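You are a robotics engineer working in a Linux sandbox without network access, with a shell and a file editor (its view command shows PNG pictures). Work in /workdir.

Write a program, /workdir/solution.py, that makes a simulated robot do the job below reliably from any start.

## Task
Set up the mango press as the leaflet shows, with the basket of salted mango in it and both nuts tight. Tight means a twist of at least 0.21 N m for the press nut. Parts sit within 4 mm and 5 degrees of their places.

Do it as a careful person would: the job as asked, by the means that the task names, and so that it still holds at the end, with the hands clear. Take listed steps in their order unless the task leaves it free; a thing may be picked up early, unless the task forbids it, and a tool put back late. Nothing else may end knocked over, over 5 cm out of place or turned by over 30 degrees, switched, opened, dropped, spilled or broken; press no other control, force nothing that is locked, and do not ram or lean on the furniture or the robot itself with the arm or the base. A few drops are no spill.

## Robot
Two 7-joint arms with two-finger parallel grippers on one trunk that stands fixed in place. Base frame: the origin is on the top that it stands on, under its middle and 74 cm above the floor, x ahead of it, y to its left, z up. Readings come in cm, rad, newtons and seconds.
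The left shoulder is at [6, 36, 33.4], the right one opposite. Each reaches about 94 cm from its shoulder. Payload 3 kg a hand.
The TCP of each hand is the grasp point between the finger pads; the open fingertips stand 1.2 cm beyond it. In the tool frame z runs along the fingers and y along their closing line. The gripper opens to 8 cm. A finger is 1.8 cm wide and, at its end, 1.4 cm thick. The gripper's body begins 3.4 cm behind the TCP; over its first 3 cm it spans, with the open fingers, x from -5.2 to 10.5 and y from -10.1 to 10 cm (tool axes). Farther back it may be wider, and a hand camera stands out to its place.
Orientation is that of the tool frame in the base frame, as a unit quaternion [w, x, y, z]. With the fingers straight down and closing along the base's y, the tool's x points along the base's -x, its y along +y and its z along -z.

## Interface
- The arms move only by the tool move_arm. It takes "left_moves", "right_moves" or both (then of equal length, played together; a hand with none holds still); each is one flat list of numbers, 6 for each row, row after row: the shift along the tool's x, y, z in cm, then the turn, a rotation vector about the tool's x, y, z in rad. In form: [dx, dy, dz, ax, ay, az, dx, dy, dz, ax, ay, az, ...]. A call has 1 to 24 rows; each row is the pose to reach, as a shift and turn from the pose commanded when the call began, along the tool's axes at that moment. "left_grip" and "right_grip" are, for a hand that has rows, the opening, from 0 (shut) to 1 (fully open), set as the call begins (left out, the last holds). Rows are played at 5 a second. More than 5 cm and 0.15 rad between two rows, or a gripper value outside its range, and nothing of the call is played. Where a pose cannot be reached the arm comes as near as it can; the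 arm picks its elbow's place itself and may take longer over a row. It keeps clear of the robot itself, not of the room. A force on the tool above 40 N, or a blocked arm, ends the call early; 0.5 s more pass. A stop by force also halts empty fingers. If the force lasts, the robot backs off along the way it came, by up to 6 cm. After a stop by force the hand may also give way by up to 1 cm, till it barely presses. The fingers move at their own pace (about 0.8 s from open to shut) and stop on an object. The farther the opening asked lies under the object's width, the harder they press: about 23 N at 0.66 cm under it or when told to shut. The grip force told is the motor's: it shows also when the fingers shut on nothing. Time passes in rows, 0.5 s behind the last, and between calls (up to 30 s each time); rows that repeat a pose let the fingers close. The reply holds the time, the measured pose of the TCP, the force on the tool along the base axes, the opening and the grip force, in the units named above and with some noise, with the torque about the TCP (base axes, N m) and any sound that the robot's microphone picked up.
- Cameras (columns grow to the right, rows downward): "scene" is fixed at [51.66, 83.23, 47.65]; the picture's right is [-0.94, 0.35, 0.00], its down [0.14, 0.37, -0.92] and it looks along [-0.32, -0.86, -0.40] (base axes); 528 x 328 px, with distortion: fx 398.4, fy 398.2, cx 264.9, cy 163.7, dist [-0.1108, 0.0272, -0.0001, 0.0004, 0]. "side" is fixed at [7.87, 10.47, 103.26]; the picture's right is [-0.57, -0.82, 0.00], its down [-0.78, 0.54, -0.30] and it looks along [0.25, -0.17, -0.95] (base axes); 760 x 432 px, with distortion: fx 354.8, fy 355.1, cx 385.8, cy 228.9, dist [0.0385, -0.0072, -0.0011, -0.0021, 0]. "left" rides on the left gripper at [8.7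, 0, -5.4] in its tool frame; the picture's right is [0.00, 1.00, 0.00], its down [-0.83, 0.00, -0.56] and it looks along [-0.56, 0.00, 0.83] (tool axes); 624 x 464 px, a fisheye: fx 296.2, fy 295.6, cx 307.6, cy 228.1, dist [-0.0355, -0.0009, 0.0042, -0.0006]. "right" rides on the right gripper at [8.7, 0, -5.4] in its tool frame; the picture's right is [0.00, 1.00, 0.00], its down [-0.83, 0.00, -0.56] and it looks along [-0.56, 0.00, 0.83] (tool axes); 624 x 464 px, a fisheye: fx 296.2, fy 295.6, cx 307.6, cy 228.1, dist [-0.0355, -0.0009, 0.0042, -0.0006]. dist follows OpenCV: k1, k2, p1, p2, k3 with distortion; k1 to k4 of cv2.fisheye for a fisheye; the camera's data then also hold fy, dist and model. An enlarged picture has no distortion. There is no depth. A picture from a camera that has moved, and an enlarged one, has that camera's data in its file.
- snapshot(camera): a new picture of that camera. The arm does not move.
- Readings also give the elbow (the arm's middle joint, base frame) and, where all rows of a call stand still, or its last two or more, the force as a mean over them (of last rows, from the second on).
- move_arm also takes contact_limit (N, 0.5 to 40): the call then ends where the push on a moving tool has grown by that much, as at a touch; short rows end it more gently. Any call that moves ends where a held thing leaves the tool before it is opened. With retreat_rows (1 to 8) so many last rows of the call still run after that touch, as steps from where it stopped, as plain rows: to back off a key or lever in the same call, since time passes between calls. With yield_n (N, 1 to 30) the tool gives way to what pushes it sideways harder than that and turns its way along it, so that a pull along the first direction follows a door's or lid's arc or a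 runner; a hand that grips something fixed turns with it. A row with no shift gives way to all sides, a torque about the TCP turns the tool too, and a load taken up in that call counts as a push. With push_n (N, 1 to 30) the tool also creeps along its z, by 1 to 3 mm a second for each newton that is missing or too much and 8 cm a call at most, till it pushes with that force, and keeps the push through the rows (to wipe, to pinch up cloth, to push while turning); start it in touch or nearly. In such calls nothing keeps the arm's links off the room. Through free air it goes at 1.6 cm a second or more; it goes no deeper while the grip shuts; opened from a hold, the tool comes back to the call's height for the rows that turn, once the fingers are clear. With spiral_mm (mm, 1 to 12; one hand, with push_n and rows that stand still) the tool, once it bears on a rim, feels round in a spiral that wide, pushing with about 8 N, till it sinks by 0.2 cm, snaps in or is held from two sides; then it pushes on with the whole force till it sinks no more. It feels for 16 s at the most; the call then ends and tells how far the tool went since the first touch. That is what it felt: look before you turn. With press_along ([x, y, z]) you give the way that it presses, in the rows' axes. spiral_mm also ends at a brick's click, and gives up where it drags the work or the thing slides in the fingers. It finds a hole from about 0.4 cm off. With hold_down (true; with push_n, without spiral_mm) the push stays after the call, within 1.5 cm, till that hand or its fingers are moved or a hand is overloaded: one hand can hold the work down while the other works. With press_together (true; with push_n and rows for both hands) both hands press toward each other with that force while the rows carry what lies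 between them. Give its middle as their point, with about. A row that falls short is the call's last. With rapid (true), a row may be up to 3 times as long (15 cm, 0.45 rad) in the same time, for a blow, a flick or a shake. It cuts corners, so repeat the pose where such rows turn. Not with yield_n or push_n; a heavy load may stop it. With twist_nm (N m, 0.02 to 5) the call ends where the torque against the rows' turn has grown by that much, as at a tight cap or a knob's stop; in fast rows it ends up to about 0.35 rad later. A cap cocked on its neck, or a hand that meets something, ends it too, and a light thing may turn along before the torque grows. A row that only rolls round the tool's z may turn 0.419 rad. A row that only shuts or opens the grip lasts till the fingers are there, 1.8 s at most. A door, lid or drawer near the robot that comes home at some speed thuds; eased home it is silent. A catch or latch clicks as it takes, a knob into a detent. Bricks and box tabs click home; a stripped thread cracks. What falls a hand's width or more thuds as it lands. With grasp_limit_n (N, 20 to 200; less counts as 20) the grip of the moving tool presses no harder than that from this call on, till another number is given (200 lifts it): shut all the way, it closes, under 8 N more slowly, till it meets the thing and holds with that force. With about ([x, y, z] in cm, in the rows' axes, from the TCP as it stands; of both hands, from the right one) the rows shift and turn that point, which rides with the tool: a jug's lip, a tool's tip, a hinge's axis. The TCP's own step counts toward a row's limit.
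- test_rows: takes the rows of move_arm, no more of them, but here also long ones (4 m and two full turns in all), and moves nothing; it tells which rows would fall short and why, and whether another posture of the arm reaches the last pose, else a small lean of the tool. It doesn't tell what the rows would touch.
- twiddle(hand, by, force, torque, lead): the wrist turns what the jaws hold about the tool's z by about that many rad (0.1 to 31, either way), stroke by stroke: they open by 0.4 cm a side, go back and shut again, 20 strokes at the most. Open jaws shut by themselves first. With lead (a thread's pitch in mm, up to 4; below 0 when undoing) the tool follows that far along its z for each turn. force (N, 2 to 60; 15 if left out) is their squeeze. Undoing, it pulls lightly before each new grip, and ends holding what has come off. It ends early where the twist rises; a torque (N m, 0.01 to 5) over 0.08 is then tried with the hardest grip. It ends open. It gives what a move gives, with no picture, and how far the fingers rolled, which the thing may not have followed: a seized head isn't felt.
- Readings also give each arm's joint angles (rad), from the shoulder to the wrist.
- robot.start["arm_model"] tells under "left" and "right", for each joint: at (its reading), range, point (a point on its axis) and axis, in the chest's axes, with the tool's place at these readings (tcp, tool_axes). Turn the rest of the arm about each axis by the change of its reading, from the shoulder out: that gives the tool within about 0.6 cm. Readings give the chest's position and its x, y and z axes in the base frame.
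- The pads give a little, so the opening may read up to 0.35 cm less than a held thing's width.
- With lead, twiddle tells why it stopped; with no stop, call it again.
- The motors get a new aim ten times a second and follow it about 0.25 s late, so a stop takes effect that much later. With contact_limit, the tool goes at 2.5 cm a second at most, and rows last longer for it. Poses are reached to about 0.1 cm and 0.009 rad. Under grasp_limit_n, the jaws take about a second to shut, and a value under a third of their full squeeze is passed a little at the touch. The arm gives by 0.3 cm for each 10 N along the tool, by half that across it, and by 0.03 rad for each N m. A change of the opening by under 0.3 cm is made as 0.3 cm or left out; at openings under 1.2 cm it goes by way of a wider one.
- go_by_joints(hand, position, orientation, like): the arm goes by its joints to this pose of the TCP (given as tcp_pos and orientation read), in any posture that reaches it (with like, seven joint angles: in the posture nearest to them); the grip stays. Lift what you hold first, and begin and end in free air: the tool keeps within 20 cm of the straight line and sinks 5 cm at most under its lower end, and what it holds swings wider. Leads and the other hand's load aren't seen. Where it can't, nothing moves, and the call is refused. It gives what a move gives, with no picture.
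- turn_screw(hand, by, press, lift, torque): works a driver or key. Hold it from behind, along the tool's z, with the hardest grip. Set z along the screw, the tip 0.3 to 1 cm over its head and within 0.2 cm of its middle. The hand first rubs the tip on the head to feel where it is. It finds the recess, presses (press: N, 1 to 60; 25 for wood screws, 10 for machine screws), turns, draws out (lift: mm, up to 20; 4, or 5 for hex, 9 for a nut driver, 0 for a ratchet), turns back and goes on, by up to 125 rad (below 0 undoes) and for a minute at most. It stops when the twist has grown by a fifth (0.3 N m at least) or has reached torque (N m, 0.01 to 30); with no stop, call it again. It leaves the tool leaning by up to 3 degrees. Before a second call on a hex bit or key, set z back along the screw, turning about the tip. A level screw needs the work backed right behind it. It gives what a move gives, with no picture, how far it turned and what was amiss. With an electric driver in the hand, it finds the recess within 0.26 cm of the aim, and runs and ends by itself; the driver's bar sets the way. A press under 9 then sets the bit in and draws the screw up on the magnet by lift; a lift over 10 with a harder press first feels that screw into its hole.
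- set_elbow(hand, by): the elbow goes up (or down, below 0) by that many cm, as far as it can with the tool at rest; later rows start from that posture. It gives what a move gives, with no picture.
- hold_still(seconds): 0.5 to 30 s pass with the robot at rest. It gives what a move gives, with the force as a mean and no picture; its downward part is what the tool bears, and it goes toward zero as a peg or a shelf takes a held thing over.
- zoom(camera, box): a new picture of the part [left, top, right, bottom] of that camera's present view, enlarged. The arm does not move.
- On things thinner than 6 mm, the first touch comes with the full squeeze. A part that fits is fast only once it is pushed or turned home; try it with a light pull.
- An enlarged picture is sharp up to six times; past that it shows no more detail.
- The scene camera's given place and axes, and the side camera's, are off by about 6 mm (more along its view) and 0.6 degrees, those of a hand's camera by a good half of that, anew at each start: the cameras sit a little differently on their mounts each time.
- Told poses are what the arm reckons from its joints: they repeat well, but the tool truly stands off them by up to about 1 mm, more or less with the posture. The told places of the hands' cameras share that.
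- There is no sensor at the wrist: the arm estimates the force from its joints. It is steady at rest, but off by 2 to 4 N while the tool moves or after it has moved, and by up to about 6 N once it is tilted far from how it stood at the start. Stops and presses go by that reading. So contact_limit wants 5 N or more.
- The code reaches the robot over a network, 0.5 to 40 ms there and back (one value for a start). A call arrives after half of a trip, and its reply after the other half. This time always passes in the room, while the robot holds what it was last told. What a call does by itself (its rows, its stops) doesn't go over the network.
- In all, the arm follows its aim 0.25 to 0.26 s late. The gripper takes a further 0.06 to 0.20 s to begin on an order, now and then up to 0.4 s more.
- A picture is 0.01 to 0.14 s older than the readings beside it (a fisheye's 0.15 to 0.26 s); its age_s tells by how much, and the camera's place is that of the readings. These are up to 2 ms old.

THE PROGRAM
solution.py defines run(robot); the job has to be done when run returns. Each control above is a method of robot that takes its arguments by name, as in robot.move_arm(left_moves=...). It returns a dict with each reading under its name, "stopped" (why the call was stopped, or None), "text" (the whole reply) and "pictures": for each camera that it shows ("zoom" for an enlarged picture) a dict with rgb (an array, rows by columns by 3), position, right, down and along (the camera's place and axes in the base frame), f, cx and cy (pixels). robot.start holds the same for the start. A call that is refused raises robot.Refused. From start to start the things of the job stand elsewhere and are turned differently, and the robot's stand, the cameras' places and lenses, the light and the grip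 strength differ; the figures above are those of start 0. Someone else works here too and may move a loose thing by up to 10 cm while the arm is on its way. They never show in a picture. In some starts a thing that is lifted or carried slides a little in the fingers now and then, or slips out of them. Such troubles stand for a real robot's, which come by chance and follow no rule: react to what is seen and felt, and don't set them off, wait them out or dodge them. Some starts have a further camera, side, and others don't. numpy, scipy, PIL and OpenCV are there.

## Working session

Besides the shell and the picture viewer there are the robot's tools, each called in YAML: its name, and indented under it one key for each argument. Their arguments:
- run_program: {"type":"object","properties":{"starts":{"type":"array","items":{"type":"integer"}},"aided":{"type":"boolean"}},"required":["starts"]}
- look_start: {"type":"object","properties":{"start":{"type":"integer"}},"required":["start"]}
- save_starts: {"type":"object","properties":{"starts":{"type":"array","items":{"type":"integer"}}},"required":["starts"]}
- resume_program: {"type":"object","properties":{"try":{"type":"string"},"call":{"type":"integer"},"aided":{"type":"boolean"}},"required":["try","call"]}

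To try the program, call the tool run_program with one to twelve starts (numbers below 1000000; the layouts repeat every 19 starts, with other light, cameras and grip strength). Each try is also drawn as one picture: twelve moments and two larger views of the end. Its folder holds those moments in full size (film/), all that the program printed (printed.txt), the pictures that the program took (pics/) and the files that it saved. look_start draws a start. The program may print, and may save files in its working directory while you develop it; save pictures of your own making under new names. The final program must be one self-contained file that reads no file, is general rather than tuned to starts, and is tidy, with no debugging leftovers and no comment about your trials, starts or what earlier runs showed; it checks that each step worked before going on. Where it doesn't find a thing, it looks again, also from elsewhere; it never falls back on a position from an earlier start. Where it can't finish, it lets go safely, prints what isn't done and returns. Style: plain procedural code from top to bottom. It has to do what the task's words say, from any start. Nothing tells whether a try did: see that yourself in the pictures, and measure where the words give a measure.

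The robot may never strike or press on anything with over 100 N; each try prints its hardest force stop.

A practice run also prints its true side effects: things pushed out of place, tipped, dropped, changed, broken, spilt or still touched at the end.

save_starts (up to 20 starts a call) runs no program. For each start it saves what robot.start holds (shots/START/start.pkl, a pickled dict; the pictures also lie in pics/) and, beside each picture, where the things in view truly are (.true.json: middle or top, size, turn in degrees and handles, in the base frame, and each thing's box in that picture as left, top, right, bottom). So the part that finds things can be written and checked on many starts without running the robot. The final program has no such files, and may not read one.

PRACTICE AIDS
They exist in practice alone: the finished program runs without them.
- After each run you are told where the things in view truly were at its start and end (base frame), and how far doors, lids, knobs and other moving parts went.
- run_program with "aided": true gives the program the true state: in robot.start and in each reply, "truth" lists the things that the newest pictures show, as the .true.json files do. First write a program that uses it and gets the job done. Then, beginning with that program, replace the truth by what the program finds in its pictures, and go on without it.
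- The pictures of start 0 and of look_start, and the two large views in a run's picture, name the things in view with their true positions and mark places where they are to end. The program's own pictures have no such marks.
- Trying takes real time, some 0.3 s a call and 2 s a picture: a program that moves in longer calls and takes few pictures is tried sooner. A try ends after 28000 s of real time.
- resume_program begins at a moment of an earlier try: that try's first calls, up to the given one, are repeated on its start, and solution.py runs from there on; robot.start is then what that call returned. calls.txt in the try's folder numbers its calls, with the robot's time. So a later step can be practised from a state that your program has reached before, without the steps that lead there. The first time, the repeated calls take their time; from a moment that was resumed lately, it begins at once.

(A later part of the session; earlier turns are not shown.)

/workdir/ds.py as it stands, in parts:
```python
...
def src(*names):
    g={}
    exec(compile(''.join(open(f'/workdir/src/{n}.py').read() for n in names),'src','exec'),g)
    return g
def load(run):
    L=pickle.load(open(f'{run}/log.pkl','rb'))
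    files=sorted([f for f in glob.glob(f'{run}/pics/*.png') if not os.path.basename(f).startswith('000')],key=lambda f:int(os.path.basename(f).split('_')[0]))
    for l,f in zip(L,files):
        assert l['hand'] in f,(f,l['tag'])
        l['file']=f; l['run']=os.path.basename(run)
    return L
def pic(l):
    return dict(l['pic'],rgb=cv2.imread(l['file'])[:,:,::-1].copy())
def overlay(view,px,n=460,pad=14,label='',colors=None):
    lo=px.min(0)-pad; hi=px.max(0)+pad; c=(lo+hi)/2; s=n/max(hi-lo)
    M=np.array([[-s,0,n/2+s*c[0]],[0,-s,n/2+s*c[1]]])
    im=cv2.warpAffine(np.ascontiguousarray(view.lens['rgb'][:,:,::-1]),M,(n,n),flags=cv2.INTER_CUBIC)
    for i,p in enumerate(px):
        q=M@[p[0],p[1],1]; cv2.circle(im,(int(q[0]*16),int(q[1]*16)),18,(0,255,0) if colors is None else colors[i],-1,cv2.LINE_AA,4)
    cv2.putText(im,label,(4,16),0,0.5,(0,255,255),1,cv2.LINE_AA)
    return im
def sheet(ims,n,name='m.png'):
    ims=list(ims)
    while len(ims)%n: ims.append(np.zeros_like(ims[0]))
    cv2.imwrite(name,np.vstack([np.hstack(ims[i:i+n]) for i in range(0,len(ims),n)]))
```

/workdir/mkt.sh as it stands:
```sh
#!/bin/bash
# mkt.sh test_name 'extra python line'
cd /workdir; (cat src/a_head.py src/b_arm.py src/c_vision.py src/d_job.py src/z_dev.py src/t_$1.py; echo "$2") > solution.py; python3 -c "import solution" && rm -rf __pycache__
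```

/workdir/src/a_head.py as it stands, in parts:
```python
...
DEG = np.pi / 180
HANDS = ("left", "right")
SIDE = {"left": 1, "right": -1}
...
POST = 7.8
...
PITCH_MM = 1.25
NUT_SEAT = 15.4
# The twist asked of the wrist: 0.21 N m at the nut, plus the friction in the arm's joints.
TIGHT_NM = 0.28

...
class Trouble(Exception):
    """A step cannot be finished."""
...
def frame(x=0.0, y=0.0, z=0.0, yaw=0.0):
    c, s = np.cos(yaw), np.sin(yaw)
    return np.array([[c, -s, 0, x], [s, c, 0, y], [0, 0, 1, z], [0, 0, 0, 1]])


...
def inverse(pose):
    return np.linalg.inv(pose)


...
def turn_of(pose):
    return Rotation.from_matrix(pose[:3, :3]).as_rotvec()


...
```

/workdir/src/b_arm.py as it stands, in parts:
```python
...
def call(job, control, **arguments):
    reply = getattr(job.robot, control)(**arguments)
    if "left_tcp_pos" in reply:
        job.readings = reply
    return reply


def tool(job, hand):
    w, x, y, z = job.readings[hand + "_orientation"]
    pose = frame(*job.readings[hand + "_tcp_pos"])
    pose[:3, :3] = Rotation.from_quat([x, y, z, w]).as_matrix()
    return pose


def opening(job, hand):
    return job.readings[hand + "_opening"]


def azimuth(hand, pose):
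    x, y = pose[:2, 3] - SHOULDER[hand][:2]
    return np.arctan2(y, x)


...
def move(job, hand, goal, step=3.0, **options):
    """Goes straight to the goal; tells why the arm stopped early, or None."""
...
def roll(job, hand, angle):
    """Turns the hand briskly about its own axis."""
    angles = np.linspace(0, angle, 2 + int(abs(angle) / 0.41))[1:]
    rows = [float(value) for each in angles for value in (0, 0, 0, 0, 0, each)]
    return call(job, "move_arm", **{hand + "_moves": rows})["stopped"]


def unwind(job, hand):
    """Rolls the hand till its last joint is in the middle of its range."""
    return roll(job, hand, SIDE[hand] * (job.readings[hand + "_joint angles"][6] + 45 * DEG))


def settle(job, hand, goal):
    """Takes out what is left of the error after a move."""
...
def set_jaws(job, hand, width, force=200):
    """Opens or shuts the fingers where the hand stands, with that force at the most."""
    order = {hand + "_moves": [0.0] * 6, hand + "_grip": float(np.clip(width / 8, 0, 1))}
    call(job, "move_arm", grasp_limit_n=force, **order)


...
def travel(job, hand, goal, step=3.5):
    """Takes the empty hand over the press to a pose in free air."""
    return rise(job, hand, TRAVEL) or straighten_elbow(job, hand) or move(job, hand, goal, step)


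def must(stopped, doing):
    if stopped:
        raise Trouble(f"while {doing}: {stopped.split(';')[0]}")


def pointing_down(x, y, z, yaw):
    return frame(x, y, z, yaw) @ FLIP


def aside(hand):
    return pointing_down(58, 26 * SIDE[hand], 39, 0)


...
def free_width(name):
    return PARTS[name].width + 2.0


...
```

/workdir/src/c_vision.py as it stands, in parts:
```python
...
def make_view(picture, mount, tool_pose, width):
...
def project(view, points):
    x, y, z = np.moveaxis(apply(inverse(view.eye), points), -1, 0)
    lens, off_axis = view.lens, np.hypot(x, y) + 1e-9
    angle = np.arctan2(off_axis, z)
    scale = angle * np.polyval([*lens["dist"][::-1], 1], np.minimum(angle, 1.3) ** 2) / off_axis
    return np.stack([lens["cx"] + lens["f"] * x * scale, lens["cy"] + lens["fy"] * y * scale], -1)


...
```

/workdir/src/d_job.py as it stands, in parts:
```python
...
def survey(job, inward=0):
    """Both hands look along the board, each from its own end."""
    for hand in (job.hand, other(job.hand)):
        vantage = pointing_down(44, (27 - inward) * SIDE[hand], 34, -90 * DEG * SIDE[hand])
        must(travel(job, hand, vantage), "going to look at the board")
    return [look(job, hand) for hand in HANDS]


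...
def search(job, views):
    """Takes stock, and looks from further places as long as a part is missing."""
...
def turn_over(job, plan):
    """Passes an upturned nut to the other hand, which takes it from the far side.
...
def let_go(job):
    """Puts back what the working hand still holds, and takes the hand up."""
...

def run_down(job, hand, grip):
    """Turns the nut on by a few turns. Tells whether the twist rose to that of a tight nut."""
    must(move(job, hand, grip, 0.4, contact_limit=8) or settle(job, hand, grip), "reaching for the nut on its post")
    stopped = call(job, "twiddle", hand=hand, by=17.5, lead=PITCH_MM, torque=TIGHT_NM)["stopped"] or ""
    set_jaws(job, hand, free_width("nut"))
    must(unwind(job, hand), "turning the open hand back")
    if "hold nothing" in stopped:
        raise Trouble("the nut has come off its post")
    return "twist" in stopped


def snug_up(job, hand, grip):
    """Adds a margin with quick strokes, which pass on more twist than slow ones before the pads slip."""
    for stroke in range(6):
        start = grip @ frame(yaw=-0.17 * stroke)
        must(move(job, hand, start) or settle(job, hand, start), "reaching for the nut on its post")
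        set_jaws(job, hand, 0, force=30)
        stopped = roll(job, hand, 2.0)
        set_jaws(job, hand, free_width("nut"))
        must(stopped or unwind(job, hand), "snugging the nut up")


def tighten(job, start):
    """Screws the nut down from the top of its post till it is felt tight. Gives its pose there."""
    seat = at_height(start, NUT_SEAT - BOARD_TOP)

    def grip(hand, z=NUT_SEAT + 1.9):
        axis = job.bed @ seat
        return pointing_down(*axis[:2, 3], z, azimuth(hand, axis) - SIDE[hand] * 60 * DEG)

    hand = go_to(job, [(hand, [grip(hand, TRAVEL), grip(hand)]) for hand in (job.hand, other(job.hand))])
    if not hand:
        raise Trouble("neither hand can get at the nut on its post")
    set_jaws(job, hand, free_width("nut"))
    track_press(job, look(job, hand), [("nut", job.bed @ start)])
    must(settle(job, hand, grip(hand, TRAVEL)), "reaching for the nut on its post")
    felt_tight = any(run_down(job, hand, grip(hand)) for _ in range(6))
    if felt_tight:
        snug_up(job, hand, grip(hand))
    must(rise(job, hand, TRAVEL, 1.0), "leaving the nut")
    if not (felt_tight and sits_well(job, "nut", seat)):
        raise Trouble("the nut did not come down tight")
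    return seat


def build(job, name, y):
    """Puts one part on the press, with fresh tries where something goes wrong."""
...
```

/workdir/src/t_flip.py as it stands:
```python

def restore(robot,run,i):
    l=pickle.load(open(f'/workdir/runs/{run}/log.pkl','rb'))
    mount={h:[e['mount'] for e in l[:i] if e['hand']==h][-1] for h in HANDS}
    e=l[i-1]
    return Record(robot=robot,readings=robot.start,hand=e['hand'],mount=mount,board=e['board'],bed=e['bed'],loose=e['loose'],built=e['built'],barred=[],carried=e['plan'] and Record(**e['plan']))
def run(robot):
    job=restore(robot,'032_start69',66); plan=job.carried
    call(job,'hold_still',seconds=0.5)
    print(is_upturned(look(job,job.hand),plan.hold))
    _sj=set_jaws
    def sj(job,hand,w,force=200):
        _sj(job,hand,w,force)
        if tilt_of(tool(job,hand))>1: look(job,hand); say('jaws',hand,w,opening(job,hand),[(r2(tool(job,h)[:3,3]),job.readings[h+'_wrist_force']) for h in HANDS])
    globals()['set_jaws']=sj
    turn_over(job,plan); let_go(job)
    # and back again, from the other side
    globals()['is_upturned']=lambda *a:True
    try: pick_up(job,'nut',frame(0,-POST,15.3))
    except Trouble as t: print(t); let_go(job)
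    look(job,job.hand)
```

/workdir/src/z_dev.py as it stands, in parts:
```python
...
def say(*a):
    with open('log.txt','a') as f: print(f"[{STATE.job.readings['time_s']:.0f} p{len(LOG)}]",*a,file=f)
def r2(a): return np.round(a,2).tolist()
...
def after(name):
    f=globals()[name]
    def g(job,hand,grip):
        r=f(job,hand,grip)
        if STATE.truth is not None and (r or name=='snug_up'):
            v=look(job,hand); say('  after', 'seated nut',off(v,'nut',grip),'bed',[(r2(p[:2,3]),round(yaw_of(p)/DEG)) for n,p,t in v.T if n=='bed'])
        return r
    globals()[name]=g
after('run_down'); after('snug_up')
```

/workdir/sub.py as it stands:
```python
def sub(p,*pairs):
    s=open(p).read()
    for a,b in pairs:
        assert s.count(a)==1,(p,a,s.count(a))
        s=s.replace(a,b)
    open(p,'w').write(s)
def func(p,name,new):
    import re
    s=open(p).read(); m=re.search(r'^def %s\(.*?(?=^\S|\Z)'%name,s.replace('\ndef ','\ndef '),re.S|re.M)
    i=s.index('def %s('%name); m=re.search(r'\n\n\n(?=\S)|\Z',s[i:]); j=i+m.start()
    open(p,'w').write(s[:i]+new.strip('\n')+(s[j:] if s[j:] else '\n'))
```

```bash
cd /workdir
cat > src/t_check.py <<'E'
def nut_yaw(job,hand):
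    r=call(job,'snapshot',camera=hand); p=tool(job,hand)[:3,3]
    c=[t for t in r['truth'] if t['name']=='press nut']
    t=min(c,key=lambda t:np.linalg.norm(np.array(t['centre'])-p)); return t['yaw'],t['centre'][2]
def rl(job,hand,rows,**k):
    return call(job,'move_arm',**{hand+'_moves':[float(v) for a in rows for v in (0,0,0,0,0,a)]},**k)
def run(robot):
    job=Record(robot=robot,readings=robot.start,hand='left',board=None,mount={h:np.eye(4) for h in HANDS})
    call(job,'hold_still',seconds=0.5)
    hand=job.hand=min(HANDS,key=lambda h:tool(job,h)[2,3])
    set_jaws(job,hand,4.9); unwind(job,hand); here=tool(job,hand); xy=here[:2,3]
    g=pointing_down(*xy,17.3,azimuth(hand,here)-SIDE[hand]*60*DEG)
    print(hand,nut_yaw(job,hand))
    cnt=[0]
    def stroke(step,n,tw):
        cnt[0]+=1
        s=g@frame(yaw=-0.17*(cnt[0]%6)); move(job,hand,s); settle(job,hand,s); set_jaws(job,hand,0,30); o=opening(job,hand); a=tool(job,hand)
        r=rl(job,hand,np.arange(1,n+1)*step,twist_nm=tw); went=turn_of(inverse(a)@tool(job,hand))[2]
        set_jaws(job,hand,4.9); unwind(job,hand)
        print(step,n,tw,'open',o,'went',round(went,2),'STOP' if r['stopped'] else '-',r[hand+'_wrist_torque'][2],nut_yaw(job,hand))
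    for tw in (0.12,0.16,0.2,0.25): stroke(0.1,7,tw)
    for tw in (0.15,0.2,0.25,0.3): stroke(0.4,5,tw)
    for k in range(12): stroke(0.4,5,0.35)
    for tw in (0.3,0.3,0.3,0.4,0.4,0.4): stroke(0.4,5,tw)
    for tw in (0.2,0.2,0.2,0.25,0.25,0.25,0.28,0.28,0.28): stroke(0.1,7,tw)
E
./mkt.sh check ""; grep -n "p5[0-6]\]" runs/032_start41/log.txt | cut -c1-160
```

```text
99:[1041 p50]   press [32.81, 3.85, 0.84] -0.3 0.59 err [-0.09, 0.15, 0.04] tilt 0 yaw 0
100:[1041 p50]   seated nut [-0.01, -0.05, 0.08] 0.5 0.65 err [-0.11, 0.14, 0.12] tilt 0 yaw -100
101:[1041 p50] PLAN nut left [22.3, -3.7, 2.15] -5 -> -90 lean 0 cost 5.2 room 1.7
102:[1047 p51]   locate nut [22.29, -3.63, 0.8] 0.77 err [-0.11, 0.17, 0.0] tilt 0 yaw 80
103:[1059 p52]   locate nut [22.34, -3.64, 0.81] 0.61 err [-0.06, 0.16, 0.01] tilt 0 yaw 80
104:[1064 p52]   grip 20.0 2.94
105:[1072 p53]   held nut [0.05, -0.01, 1.27] [0.02, 0.06, -0.0] foot 19.81 0.68 open 2.94 err [-0.09, 0.12, 0.11] tilt 1 yaw -6
106:[1072 p53]   press [32.79, 3.72, 0.81] -0.2 0.67 err [-0.11, 0.02, 0.01] tilt 0 yaw 0
107:[1076 p54]   held nut [0.11, -0.04, 1.27] [-0.02, -0.24, -0.0] foot 17.26 0.61 open 2.94 err [-0.1, 0.13, 0.06] tilt 1 yaw -5
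108:[1076 p54]   press [32.79, 3.72, 0.81] -0.3 0.67 err [-0.11, 0.02, 0.01] tilt 0 yaw 0
109:[1080 p54]   stop move_arm stopped in row 5 (left hand): the force on the tool changed by as much as was asked; the commanded pose now li [32.85, -4.29, 17.
110:[1081 p55]   held nut [0.21, -0.05, 1.36] [-0.01, -0.35, -0.0] foot 16.29 0.65 open 2.87 err [-0.11, 0.09, 0.09] tilt 0 yaw -15
111:[1084 p56]   press [32.77, 3.84, 0.85] -0.2 0.63 err [-0.13, 0.14, 0.05] tilt 0 yaw 0
112:[1084 p56]   seated nut [0.06, -0.03, 0.16] 0.6 0.71 err [-0.13, 0.21, 0.21] tilt 0 yaw -15
```

resume_program:
  try: "032_start41"
  call: 452
  aided: true

```text
start 41: the program ran to its end; ended at 1457 s after 311 calls; force stops 0; side effects: none; picture: runs/035_start41/film.png
truly, at the start (base frame, cm): brine dish middle [38.2, 22.8, 2.1], turned -90.0 degrees; mango basket middle [38.8, -16.2, 4.3], turned -90.0 degrees; pressing plate middle [26.0, 21.8, 2.3], turned -90.0 degrees; pressure block middle [22.2, 13.8, 3.5], turned -158.0 degrees; press bar middle [23.8, -18.9, 1.6], turned -90.0 degrees; press nut middle [22.4, -3.8, 1.5], turned 80.0 degrees; press nut middle [30.5, -25.7, 1.5], turned -90.0 degrees; mango press leaflet middle [56.8, -4.5, 13.3], turned -89.0 degrees; press bed middle [33.0, 3.3, 8.6], turned -90.0 degrees
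truly, at the end (base frame, cm): brine dish middle [32.8, 3.6, 4.2], turned -80.0 degrees; mango basket middle [32.8, 3.6, 6.8], turned -91.0 degrees; pressing plate middle [32.8, 3.6, 10.0], turned -65.0 degrees; pressure block middle [32.8, 3.5, 12.0], turned -109.0 degrees; press bar middle [32.8, 3.5, 14.6], turned -91.0 degrees; press nut middle [32.8, -4.2, 16.1], turned -40.0 degrees; press nut middle [33.0, 11.4, 16.1], turned -100.0 degrees; press bed middle [32.9, 3.6, 8.6], turned -91.0 degrees; press work board middle [33.0, 3.3, 0.4], turned -90.0 degrees; mango press leaflet middle [56.8, -4.5, 13.3], turned -89.0 degrees
left (65.0, 16.5)
0.1 7 0.12 open 2.92 went 0.7 - 0.15 (25.0, 16.5)
0.1 7 0.16 open 2.95 went 0.69 - 0.06 (-15.0, 16.5)
0.1 7 0.2 open 2.89 went 0.7 - 0.07 (-53.0, 16.4)
0.1 7 0.25 open 2.94 went 0.7 - 0.17 (-93.0, 16.4)
0.4 5 0.15 open 2.94 went 2.0 - 0.09 (152.0, 16.4)
0.4 5 0.2 open 2.95 went 2.01 - 0.11 (37.0, 16.4)
0.4 5 0.25 open 2.92 went 2.0 - 0.06 (-78.0, 16.3)
0.4 5 0.3 open 2.89 went 2.0 - 0.14 (165.0, 16.3)
0.4 5 0.35 open 2.89 went 2.01 - 0.06 (52.0, 16.2)
0.4 5 0.35 open 2.9 went 2.0 - 0.14 (-58.0, 16.2)
0.4 5 0.35 open 2.9 went 2.0 - 0.19 (-168.0, 16.2)
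0.4 5 0.35 open 2.91 went 1.99 - 0.14 (84.0, 16.1)
0.4 5 0.35 open 2.9 went 2.0 - 0.13 (-26.0, 16.1)
0.4 5 0.35 open 2.9 went 0.42 STOP 0.11 (-23.0, 16.1)
0.4 5 0.35 open 2.91 went 2.01 - 0.08 (-38.0, 16.1)
0.4 5 0.35 open 2.87 went 0.26 STOP 0.26 (-31.0, 16.1)
0.4 5 0.35 open 2.92 went 1.38 STOP 0.16 (-38.0, 16.1)
0.4 5 0.35 open 2.89 went 2.01 - -0.02 (-40.0, 16.1)
0.4 5 0.35 open 2.92 went 2.0 - 0.17 (-40.0, 16.1)
0.4 5 0.35 open 2.92 went 2.0 - 0.27 (-40.0, 16.1)
0.4 5 0.3 open 2.87 went 2.01 - -0.04 (-40.0, 16.1)
0.4 5 0.3 open 2.92 went 0.38 STOP 0.06 (-28.0, 16.1)
0.4 5 0.3 open 2.91 went 0.4 STOP 0.03 (-37.0, 16.1)
0.4 5 0.4 open 2.86 went 2.01 - 0.15 (-39.0, 16.1)
0.4 5 0.4 open 2.92 went 2.0 - 0.26 (-39.0, 16.1)
0.4 5 0.4 open 2.94 went 2.0 - 0.27 (-40.0, 16.1)
0.1 7 0.2 open 2.87 went 0.03 STOP 0.21 (-40.0, 16.1)
0.1 7 0.2 open 2.89 went 0.68 STOP 0.19 (-40.0, 16.1)
0.1 7 0.2 open 2.94 went 0.34 STOP 0.29 (-40.0, 16.1)
0.1 7 0.25 open 2.87 went 0.04 STOP 0.17 (-40.0, 16.1)
0.1 7 0.25 open 2.92 went 0.18 STOP 0.15 (-40.0, 16.1)
0.1 7 0.25 open 2.94 went 0.39 STOP 0.14 (-40.0, 16.1)
0.1 7 0.28 open 2.87 went 0.57 STOP 0.1 (-40.0, 16.1)
0.1 7 0.28 open 2.92 went 0.69 - 0.29 (-40.0, 16.1)
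0.1 7 0.28 open 2.94 went 0.71 - 0.03 (-40.0, 16.1)
```

```bash
cd /workdir
python3 - <<'P'
from sub import *
sub('src/a_head.py',("""# The twist asked of the wrist: 0.21 N m at the nut, plus the friction in the arm's joints.
TIGHT_NM = 0.28""","""# The twist asked of the wrist: the 0.21 N m of a tight nut, and a margin for the reading's noise.
TIGHT_NM = 0.24"""))
func('src/b_arm.py','roll','''def roll(job, hand, angle, step=0.41, **options):
    """Turns the hand about its own axis; tells why it stopped early, or None."""
    angles = np.linspace(0, angle, 2 + int(abs(angle) / step))[1:]
    rows = [float(value) for each in angles for value in (0, 0, 0, 0, 0, each)]
    return call(job, "move_arm", **{hand + "_moves": rows}, **options)["stopped"]
''')
func('src/d_job.py','run_down','''def reach_nut(job, hand, grip):
    must(move(job, hand, grip, 0.4, contact_limit=8) or settle(job, hand, grip), "reaching for the nut on its post")


def release_nut(job, hand):
    set_jaws(job, hand, free_width("nut"))
    must(unwind(job, hand), "turning the open hand back")


def run_down(job, hand, grip, angle):
    """Turns the nut on by that angle. Tells whether the twist rose to that of a tight nut."""
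    reach_nut(job, hand, grip)
    stopped = call(job, "twiddle", hand=hand, by=angle, lead=PITCH_MM, torque=TIGHT_NM)["stopped"] or ""
    release_nut(job, hand)
    if "hold nothing" in stopped:
        raise Trouble("the nut has come off its post")
    return "twist" in stopped


def stroke(job, hand, grip, angle, step, **options):
    """Turns the nut with one grip; tells why the hand stopped early, or None."""
    reach_nut(job, hand, grip)
    set_jaws(job, hand, 0, force=30)
    stopped = roll(job, hand, angle, step, **options)
    release_nut(job, hand)
    return stopped


def feels_tight(job, hand, grip):
    return "twist" in (stroke(job, hand, grip, 0.8, 0.1, twist_nm=TIGHT_NM) or "")
''')
func('src/d_job.py','snug_up','''def snug_up(job, hand, grip):
    """Adds a margin with quick strokes, which pass on more twist than slow ones before the pads slip."""
    for yaw in np.arange(6) * -0.17:
        must(stroke(job, hand, grip @ frame(yaw=yaw), 2.0, 0.41), "snugging the nut up")
''')
sub('src/d_job.py',("""    felt_tight = any(run_down(job, hand, grip(hand)) for _ in range(6))
""","""    for _ in range(2):
        run_down(job, hand, grip(hand), 17.5)
    felt_tight = any(run_down(job, hand, grip(hand), 7.0) or feels_tight(job, hand, grip(hand) @ frame(yaw=-0.1 * count))
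                     for count in range(8))
"""))
sub('src/z_dev.py',("def g(job,hand,grip):\n        r=f(job,hand,grip)","def g(job,hand,grip,*a):\n        r=f(job,hand,grip,*a)"),("after('run_down'); after('snug_up')","after('run_down'); after('snug_up'); after('feels_tight')"))
P
grep -h "twist\|torque" runs/03[0-5]*/log.txt | grep "stop move_arm" | cut -c1-200 | sort | uniq -c | sort -rn | head -5; grep -h "stop move_arm" runs/035*/log.txt | head -3
```

```text
      1 [1439 p0]   stop move_arm stopped in row 7 (left hand): the torque grew by the amount asked; the commanded pose is now the measured one [32.81, -4.0, 17.24] [-0.4, 0.1, 0.2]
      1 [1431 p0]   stop move_arm stopped in row 6 (left hand): the torque grew by the amount asked; the commanded pose is now the measured one [32.83, -4.02, 17.31] [0.6, 3.0, -0.1]
      1 [1423 p0]   stop move_arm stopped in row 3 (left hand): the torque grew by the amount asked; the commanded pose is now the measured one [32.76, -4.08, 17.28] [0.8, 1.8, -0.1]
      1 [1415 p0]   stop move_arm stopped in row 2 (left hand): the torque grew by the amount asked; the commanded pose is now the measured one [32.79, -4.02, 17.3] [0.3, 1.9, 0.6]
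      1 [1408 p0]   stop move_arm stopped in row 5 (left hand): the torque grew by the amount asked; the commanded pose is now the measured one [32.7, -4.07, 17.31] [-0.7, 0.4, 0.8]
[1283 p0]   stop move_arm stopped in row 3 (left hand): the torque grew by the amount asked; the commanded pose is now the measured one [32.73, -4.13, 17.28] [0.0, 0.5, 0.5]
[1300 p0]   stop move_arm stopped in row 3 (left hand): the torque grew by the amount asked; the commanded pose is now the measured one [32.74, -4.08, 17.36] [-1.4, 1.5, -0.1]
[1309 p0]   stop move_arm stopped in row 4 (left hand): the torque grew by the amount asked; the commanded pose is now the measured one [32.72, -4.15, 17.38] [1.8, 0.9, 1.0]
```

```bash
cd /workdir; python3 - <<'P'
from sub import *
sub('src/d_job.py',('''return "twist" in (stroke(''','''return "torque" in (stroke('''))
s=open('src/t_flip.py').read()
s=s[:s.index("    turn_over(job,plan); let_go(job)")]+'''    turn_over(job,plan); let_go(job)
    real=is_upturned; n=[0]
    def fake(*a):
        n[0]+=1; r=real(*a); say('UPTURNED',r); return r or n[0]==1
    globals()['is_upturned']=fake
    print([(a,r2(p[:3,3])) for a,p in job.built])
    build(job,'nut',-POST)
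    search(job,survey(job))
    travel(job, job.hand, aside(job.hand))
'''
open('src/t_flip.py','w').write(s)
P
./mkt.sh flip ""
```

```text
(no output)
```

resume_program:
  try: "032_start69"
  call: 488
  aided: true

```text
start 69: the program crashed; ended at 1399 s after 319 calls; force stops 0; side effects: none; picture: runs/036_start69/film.png
truly, at the start (base frame, cm): brine dish middle [38.2, 22.8, 2.1], turned -90.0 degrees; mango basket middle [38.8, -16.2, 4.3], turned -90.0 degrees; pressing plate middle [23.4, 20.7, 2.3], turned -173.0 degrees; pressure block middle [35.0, 33.3, 3.5], turned 157.0 degrees; press bar middle [21.7, -26.1, 1.6], turned -48.0 degrees; press nut middle [23.9, -10.8, 1.5], turned 155.0 degrees; press nut middle [39.2, -25.6, 1.5], turned 177.0 degrees; mango press leaflet middle [58.2, 11.3, 13.3], turned -93.0 degrees; press bed middle [33.0, 3.3, 8.6], turned -90.0 degrees; press work board middle [33.0, 3.3, 0.4], turned -90.0 degrees
truly, at the end (base frame, cm): brine dish middle [33.0, 3.6, 4.2], turned -124.0 degrees; mango basket middle [33.0, 3.5, 6.8], turned -94.0 degrees; pressing plate middle [33.0, 3.5, 10.0], turned -148.0 degrees; pressure block middle [33.1, 3.5, 12.0], turned 167.0 degrees; press bar middle [33.0, 3.5, 14.6], turned -90.0 degrees; press nut middle [36.7, -22.5, 2.3], turned 22.0 degrees; press nut middle [33.0, 11.4, 16.1], turned -123.0 degrees; press bed middle [33.0, 3.6, 8.6], turned -90.0 degrees; press work board middle [33.0, 3.3, 0.4], turned -90.0 degrees; mango press leaflet middle [58.2, 11.3, 13.3], turned -93.0 degrees
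True
[('dish', [0.0, 0.0, 2.1]), ('basket', [0.0, 0.0, 2.5]), ('plate', [0.0, 0.0, 7.7]), ('block', [0.0, 0.0, 8.5]), ('bar', [0.0, 0.0, 13.0]), ('nut', [0.0, 7.8, 14.6])]
Trying the nut again: the nut lay upside down.
Trying the nut again: the nut is no longer where it was.
Trying the nut again: the nut is no longer where it was.
Trying the nut again: the nut is no longer where it was.
Trying the nut again: the nut lay upside down.
Trying the nut again: the nut has been moved.
Trying the nut again: the nut lay upside down.
Trying the nut again: the nut has been moved.
Trying the nut again: the nut lay upside down.
Trying the nut again: while lifting the nut: stopped in row 6 (right hand): the held thing left the tool.
Trying the nut again: the nut is no longer where it was.
Traceback (most recent call last):
  File "solution.py", line 1289, in run
    build(job,'nut',-POST)
    ~~~~~^^^^^^^^^^^^^^^^^
  File "solution.py", line 1171, in build
    plan = pick_up(job, name, seat)
  File "solution.py", line 951, in pick_up
    plan = plan_carry(job, name, place_of(job, name), seat)
                                 ~~~~~~~~^^^^^^^^^^^
  File "solution.py", line 911, in place_of
    raise Trouble(f"the {name} was not found")
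<run_path>.Trouble: the nut was not found
```

```bash
cd /workdir; cut -c1-200 runs/036_start69/log.txt | grep -v "jaws\|go_by_joints"
```

```text
[921 p1]   held upturned nut [-0.19, 0.08, 1.01] [-0.05, -0.05, -0.0] foot 20.02 0.62 open 2.93 
[921 p1]   held nut [-0.22, 0.03, 1.39] [0.02, 0.14, -0.0] foot 19.64 0.41 open 2.93 err [-0.26, 0.0, -0.16] tilt 180 yaw -59
[965 p3] LET GO None
[980 p3]   stop move_arm stopped in row 19 (right hand): the held thing left the tool; the commanded pose is now the measured one [35.9, -20.71, 12.99] [-0.5, 1.5, 1.2]
[980 p3] SOUND heard: thud
[982 p3] PLAN nut right [35.94, -20.66, 2.15] 35 -> 90 lean 0 cost 3.8 room 3.4
[986 p4]   locate nut [35.86, -20.71, 0.8] 0.74 err [-0.04, -0.11, -0.0] tilt 0 yaw 15
[998 p5]   locate nut [35.97, -20.62, 0.81] 0.64 err [0.07, -0.02, 0.01] tilt 0 yaw 15
[1003 p5]   grip 29.2 2.9
[1008 p6]   held upturned nut [0.16, -0.01, 0.87] [0.02, -0.15, 0.0] foot 20.21 0.33 open 2.9 
[1008 p6]   held nut [0.09, -0.0, 1.33] [0.05, 0.04, -0.0] foot 19.75 0.66 open 2.9 err [-0.04, -0.04, 0.05] tilt 0 yaw 16
[1008 p6] UPTURNED False
[1050 p8] LET GO the nut lay upside down
[1056 p8]   stop move_arm stopped in row 5 (left hand): the held thing left the tool; the commanded pose is now the measured one [35.98, 22.27, 31.86] [0.2, -1.2, -1.0]
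[1056 p8] SOUND heard: thud
[1057 p8] PLAN nut left [35.94, 22.34, 2.15] -90 -> -90 lean 0 cost 5.0 room 1.6
[1065 p9]   locate nut [35.88, 22.48, 0.8] 0.62 err [-0.02, 0.18, -0.0] tilt 180 yaw -30
[1076 p10]   locate nut [35.92, 22.73, 0.79] 0.35 err [0.02, 0.43, -0.01] tilt 180 yaw -30
[1076 p10] LET GO the nut is no longer where it was
[1086 p12] stock True [('nut', [35.97, 22.45, 0.8])]
[1092 p12] PLAN nut left [35.97, 22.45, 2.15] -90 -> -90 lean 0 cost 4.8 room 1.7
[1095 p13]   locate nut [35.88, 22.51, 0.8] 0.63 err [-0.02, 0.21, -0.0] tilt 180 yaw -30
[1107 p14]   locate nut [35.92, 22.73, 0.79] 0.34 err [0.02, 0.43, -0.01] tilt 180 yaw -30
[1107 p14] LET GO the nut is no longer where it was
[1116 p16] stock True [('nut', [35.99, 22.47, 0.8])]
[1122 p16] PLAN nut left [35.99, 22.47, 2.15] -90 -> -90 lean 0 cost 4.8 room 1.7
[1128 p17]   locate nut [35.9, 22.49, 0.8] 0.54 err [0.0, 0.19, -0.0] tilt 180 yaw -30
[1139 p18]   locate nut [35.93, 22.78, 0.79] 0.33 err [0.03, 0.48, -0.01] tilt 180 yaw -30
[1139 p18] LET GO the nut is no longer where it was
[1149 p20] stock True [('nut', [35.98, 22.46, 0.8])]
[1154 p20] PLAN nut left [35.98, 22.46, 2.15] -90 -> -90 lean 0 cost 4.8 room 1.7
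[1158 p21]   locate nut [35.87, 22.48, 0.8] 0.55 err [-0.03, 0.18, -0.0] tilt 180 yaw -30
[1169 p22]   locate nut [35.94, 22.74, 0.79] 0.37 err [0.04, 0.44, -0.01] tilt 180 yaw -30
[1175 p22]   grip 29.3 2.93
[1179 p23]   held upturned nut [-0.17, -0.03, 1.08] [0.05, 0.07, -0.0] foot 19.95 0.54 open 2.93 
[1179 p23]   held nut [-0.15, -0.01, 1.44] [-0.01, 0.08, 0.0] foot 19.59 0.4 open 2.93 err [0.03, 0.36, -0.11] tilt 180 yaw -30
[1179 p23] UPTURNED True
[1183 p23]   stop move_arm stopped in row 6 (left hand): the held thing left the tool; the commanded pose is now the measured one [39.37, 21.59, 31.72] [1.3, -2.0, -0.9]
[1183 p23] SOUND heard: thud
[1183 p23] LET GO the nut lay upside down
[1186 p23] PLAN nut left [35.94, 22.74, 2.14] -90 -> -90 lean 0 cost 4.9 room 1.7
[1192 p24]   locate nut [35.91, 22.75, 0.8] 0.0 err [-4.19, 1.85, -0.0] tilt 180 yaw -9
[1192 p24] LET GO the nut has been moved
[1192 p24] PLAN nut left [39.95, 21.09, 2.15] -5 -> -90 lean 0 cost 4.5 room 1.6
[1198 p25]   locate nut [39.92, 20.91, 0.8] 0.43 err [-0.18, 0.01, -0.0] tilt 180 yaw -9
[1208 p26]   locate nut [39.81, 20.96, 0.79] 0.36 err [-0.29, 0.06, -0.01] tilt 180 yaw -9
[1214 p26]   grip 29.0 2.91
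[1218 p27]   held upturned nut [-0.11, 0.08, 1.06] [0.01, -0.16, 0.0] foot 20.0 0.65 open 2.91 
[1218 p27]   held nut [-0.11, 0.09, 1.42] [-0.01, 0.01, 0.0] foot 19.64 0.39 open 2.91 err [-0.17, 0.1, -0.16] tilt 180 yaw -9
[1218 p27] UPTURNED True
[1223 p27] SOUND heard: thud
[1223 p27] LET GO the nut lay upside down
[1226 p27] PLAN nut left [39.81, 20.96, 2.14] -5 -> -90 lean 0 cost 4.7 room 1.5
[1232 p28]   locate nut [39.9, 20.97, 0.8] 0.05 err [-0.7, 1.97, 0.0] tilt 180 yaw -7
[1232 p28] LET GO the nut has been moved
[1232 p28] PLAN nut left [40.45, 19.07, 2.29] 15 -> -90 lean 10 cost 8.0 room 1.1
[1237 p29]   locate nut [40.55, 19.01, 0.8] 0.56 err [-0.05, 0.01, -0.0] tilt 180 yaw -7
[1248 p30]   locate nut [40.32, 18.97, 0.79] 0.41 err [-0.28, -0.03, -0.01] tilt 180 yaw -7
[1254 p30]   grip 29.1 2.9
[1258 p31]   held upturned nut [-0.4, 0.11, 1.19] [-0.02, 0.09, -0.0] foot 19.75 0.52 open 2.9 
[1258 p31]   held nut [-0.49, 0.12, 1.65] [-0.02, 0.05, -0.0] foot 19.28 0.34 open 2.9 err [-0.15, 0.1, -0.22] tilt 180 yaw -6
[1258 p31] UPTURNED True
[1300 p33] LET GO the nut lay upside down
[1320 p33]   stop move_arm stopped in row 15 (right hand): the force on the tool changed by as much as was asked; the commanded pose now  [35.96, -20.64, 2.68] [-0.2, -0.8, 1.4]
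[1323 p33] PLAN nut right [35.94, -20.66, 2.15] 35 -> 90 lean 0 cost 3.8 room 3.4
[1327 p34]   locate nut [35.92, -20.65, 0.8] 0.73 err [-0.08, -0.05, -0.0] tilt 0 yaw -29
[1337 p35]   locate nut [36.03, -20.59, 0.81] 0.66 err [0.03, 0.01, 0.01] tilt 0 yaw -29
[1342 p35]   grip 29.3 2.94
[1344 p35]   stop move_arm stopped in row 6 (right hand): the held thing left the tool; the commanded pose is now the measured one [35.94, -20.57, 9.65] [0.8, -0.2, -2.4]
[1344 p35] LET GO while lifting the nut: stopped in row 6 (right hand): the held thing left the tool
[1349 p35] PLAN nut right [36.03, -20.59, 2.16] 35 -> 90 lean 0 cost 3.7 room 3.3
[1353 p36]   locate nut [35.98, -20.51, 0.8] 0.01 err [-0.72, 1.99, -0.8] tilt 90 yaw 22
[1353 p36] LET GO the nut is no longer where it was
[1361 p38] stock False []
[1371 p39] stock False []
[1378 p40] stock False []
[1388 p41] stock False []
[1398 p42] stock False []
```

```bash
cd /workdir
python3 - <<'P'
import glob,re
for d in sorted(glob.glob('runs/02[0-9]*')+glob.glob('runs/032*')):
    try: L=open(d+'/log.txt').read().split('\n')
    except: continue
    part=None; out=[]; n=0
    for i,l in enumerate(L):
        m=re.search(r'PLAN (\w+)',l)
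        if m: part=m[1]
        if ' grip ' in l: n+=1
        if 'left the tool' in l and 'stop' in l[:25]:
            p=re.findall(r'\[([-\d.]+), ([-\d.]+), ([-\d.]+)\]',l); z=p[0][2] if p else '?'
            t=next((re.search(r'err (\[.*?\]) tilt (\d+)',x) for x in L[i:] if 'locate' in x and 'tilt' in x),None)
            out.append(f"{part}@{z}:t{t[2] if t else '?'}")
    print(d[5:],' '.join(out))
P
```

```text
020_start20 bar@20.97:t0
020_start4 block@22.14:t0 nut@8.13:t0
021_start24 
021_start28 
021_start31 block@11.97:t0 block@10.48:t0 nut@8.5:t0
021_start32 
021_start33 basket@20.55:t0 basket@13.78:t11
021_start34 block@10.17:t0 bar@10.01:t0 bar@7.47:t0 bar@7.44:t?
021_start35 
021_start36 
022_start36 
024_start28 
025_start24 
026_start33 nut@9.35:t0
026_start34 block@22.1:t0
026_start36 
026_start37 
026_start38 nut@21.09:t?
026_start39 basket@24.88:t0 bar@14.65:t0
026_start40 
026_start41 basket@13.59:t0 bar@20.52:t0 bar@20.83:t0
027_start42 
027_start44 
027_start45 dish@8.96:t0 dish@20.93:t0 bar@11.88:t0
027_start46 
027_start48 
027_start49 block@20.92:t0
027_start51 
027_start53 
028_start37 
028_start41 basket@18.49:t0
028_start45 dish@13.45:t0 block@11.19:t0
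028_start57 
028_start58 nut@7.83:t0 nut@7.46:t0
028_start59 
028_start66 
028_start74 nut@20.99:t0
029_start58 
032_start37 
032_start41 
032_start57 
032_start59 
032_start60 
032_start62 
032_start69 nut@15.84:t?
032_start73 
```

```bash
cd /workdir; cat ds.py t_tilt.py; ls runs/036_start69/pics/*.png | tail -8; tail -62 runs/036_start69/calls.txt | grep -n snapshot | tr '\n' ';'
```

```text
import pickle,glob,os,cv2,numpy as np
def src(*names):
    g={}
    exec(compile(''.join(open(f'/workdir/src/{n}.py').read() for n in names),'src','exec'),g)
    return g
def load(run):
    L=pickle.load(open(f'{run}/log.pkl','rb'))
    files=sorted([f for f in glob.glob(f'{run}/pics/*.png') if not os.path.basename(f).startswith('000')],key=lambda f:int(os.path.basename(f).split('_')[0]))
    for l,f in zip(L,files):
        assert l['hand'] in f,(f,l['tag'])
        l['file']=f; l['run']=os.path.basename(run)
    return L
def pic(l):
    return dict(l['pic'],rgb=cv2.imread(l['file'])[:,:,::-1].copy())
def overlay(view,px,n=460,pad=14,label='',colors=None):
    lo=px.min(0)-pad; hi=px.max(0)+pad; c=(lo+hi)/2; s=n/max(hi-lo)
    M=np.array([[-s,0,n/2+s*c[0]],[0,-s,n/2+s*c[1]]])
    im=cv2.warpAffine(np.ascontiguousarray(view.lens['rgb'][:,:,::-1]),M,(n,n),flags=cv2.INTER_CUBIC)
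    for i,p in enumerate(px):
        q=M@[p[0],p[1],1]; cv2.circle(im,(int(q[0]*16),int(q[1]*16)),18,(0,255,0) if colors is None else colors[i],-1,cv2.LINE_AA,4)
    cv2.putText(im,label,(4,16),0,0.5,(0,255,255),1,cv2.LINE_AA)
    return im
def sheet(ims,n,name='m.png'):
    ims=list(ims)
    while len(ims)%n: ims.append(np.zeros_like(ims[0]))
    cv2.imwrite(name,np.vstack([np.hstack(ims[i:i+n]) for i in range(0,len(ims),n)]))
import sys,ds,numpy as np,cv2,time
g=ds.src('a_head','b_arm','c_vision'); globals().update(g)
name=sys.argv[1]; ims=[]
for a in sys.argv[2:]:
  run,idx=a.split(':'); L=ds.load('runs/'+run)
  for i in idx.split(','):
    l=L[int(i)-1]; v=make_view(ds.pic(l),l['mount'],l['tool'],l['opening'])
    job=Record(board=l['board'],bed=l['bed'],built=l['built'])
    T=[(p,t) for n,p,t in l['T'] if n==name]; t0=time.time()
    hits=sorted(find(job,v,name,standing(job)),key=lambda h:-h[1])
    mid=lambda p:apply(p,np.array([0,0,PARTS[name].height/2]))
    print(i,l['tag'],f'{time.time()-t0:.1f}s',[(np.round(mid(p),1).tolist(),round(tilt_of(p)/DEG),round(float(s),2)) for p,s in hits[:2]],'true',[(np.round(p[:3,3]+[0,0,PARTS[name].height/2],1).tolist(),t) for p,t in T])
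    if hits:
        p=hits[0][0]; ims.append(ds.overlay(v,project(v,apply(p,edges(v,name,p)[0])),n=340,label=i))
ds.sheet(ims[:8],4)
runs/036_start69/pics/821_right.png
runs/036_start69/pics/836_right.png
runs/036_start69/pics/840_left.png
runs/036_start69/pics/842_right.png
runs/036_start69/pics/848_right.png
runs/036_start69/pics/853_right.png
runs/036_start69/pics/858_left.png
runs/036_start69/pics/864_right.png
16:761 1327.4 s snapshot;20:765 1336.8 s snapshot;35:780 1352.9 s snapshot;39:784 1359.9 s snapshot;41:786 1361.0 s snapshot;47:792 1370.9 s snapshot;52:797 1377.8 s snapshot;57:802 1387.9 s snapshot;62:807 1398.6 s snapshot;
```

```bash
cd /workdir; python3 - <<'P'
import ds,numpy as np
g=ds.src('a_head','b_arm','c_vision'); globals().update(g)
L=ds.load('runs/036_start69'); ims=[]
for i in (10,25,36,38,39,40,41,42):
    l=L[i-1]; v=make_view(ds.pic(l),l['mount'],l['tool'],l['opening'])
    c=np.array([36.7,-22.5,2.3]) if i>30 else [p for n,p,t in l['T'] if n=='nut' and p[2,3]<5][0][:3,3]+[0,0,.7]
    px=project(v,c+np.array(list(product((-2,2),repeat=3))))
    ims.append(ds.overlay(v,px,n=340,label=str(i)))
ds.sheet(ims,4)
P
```

```text
(no output)
```

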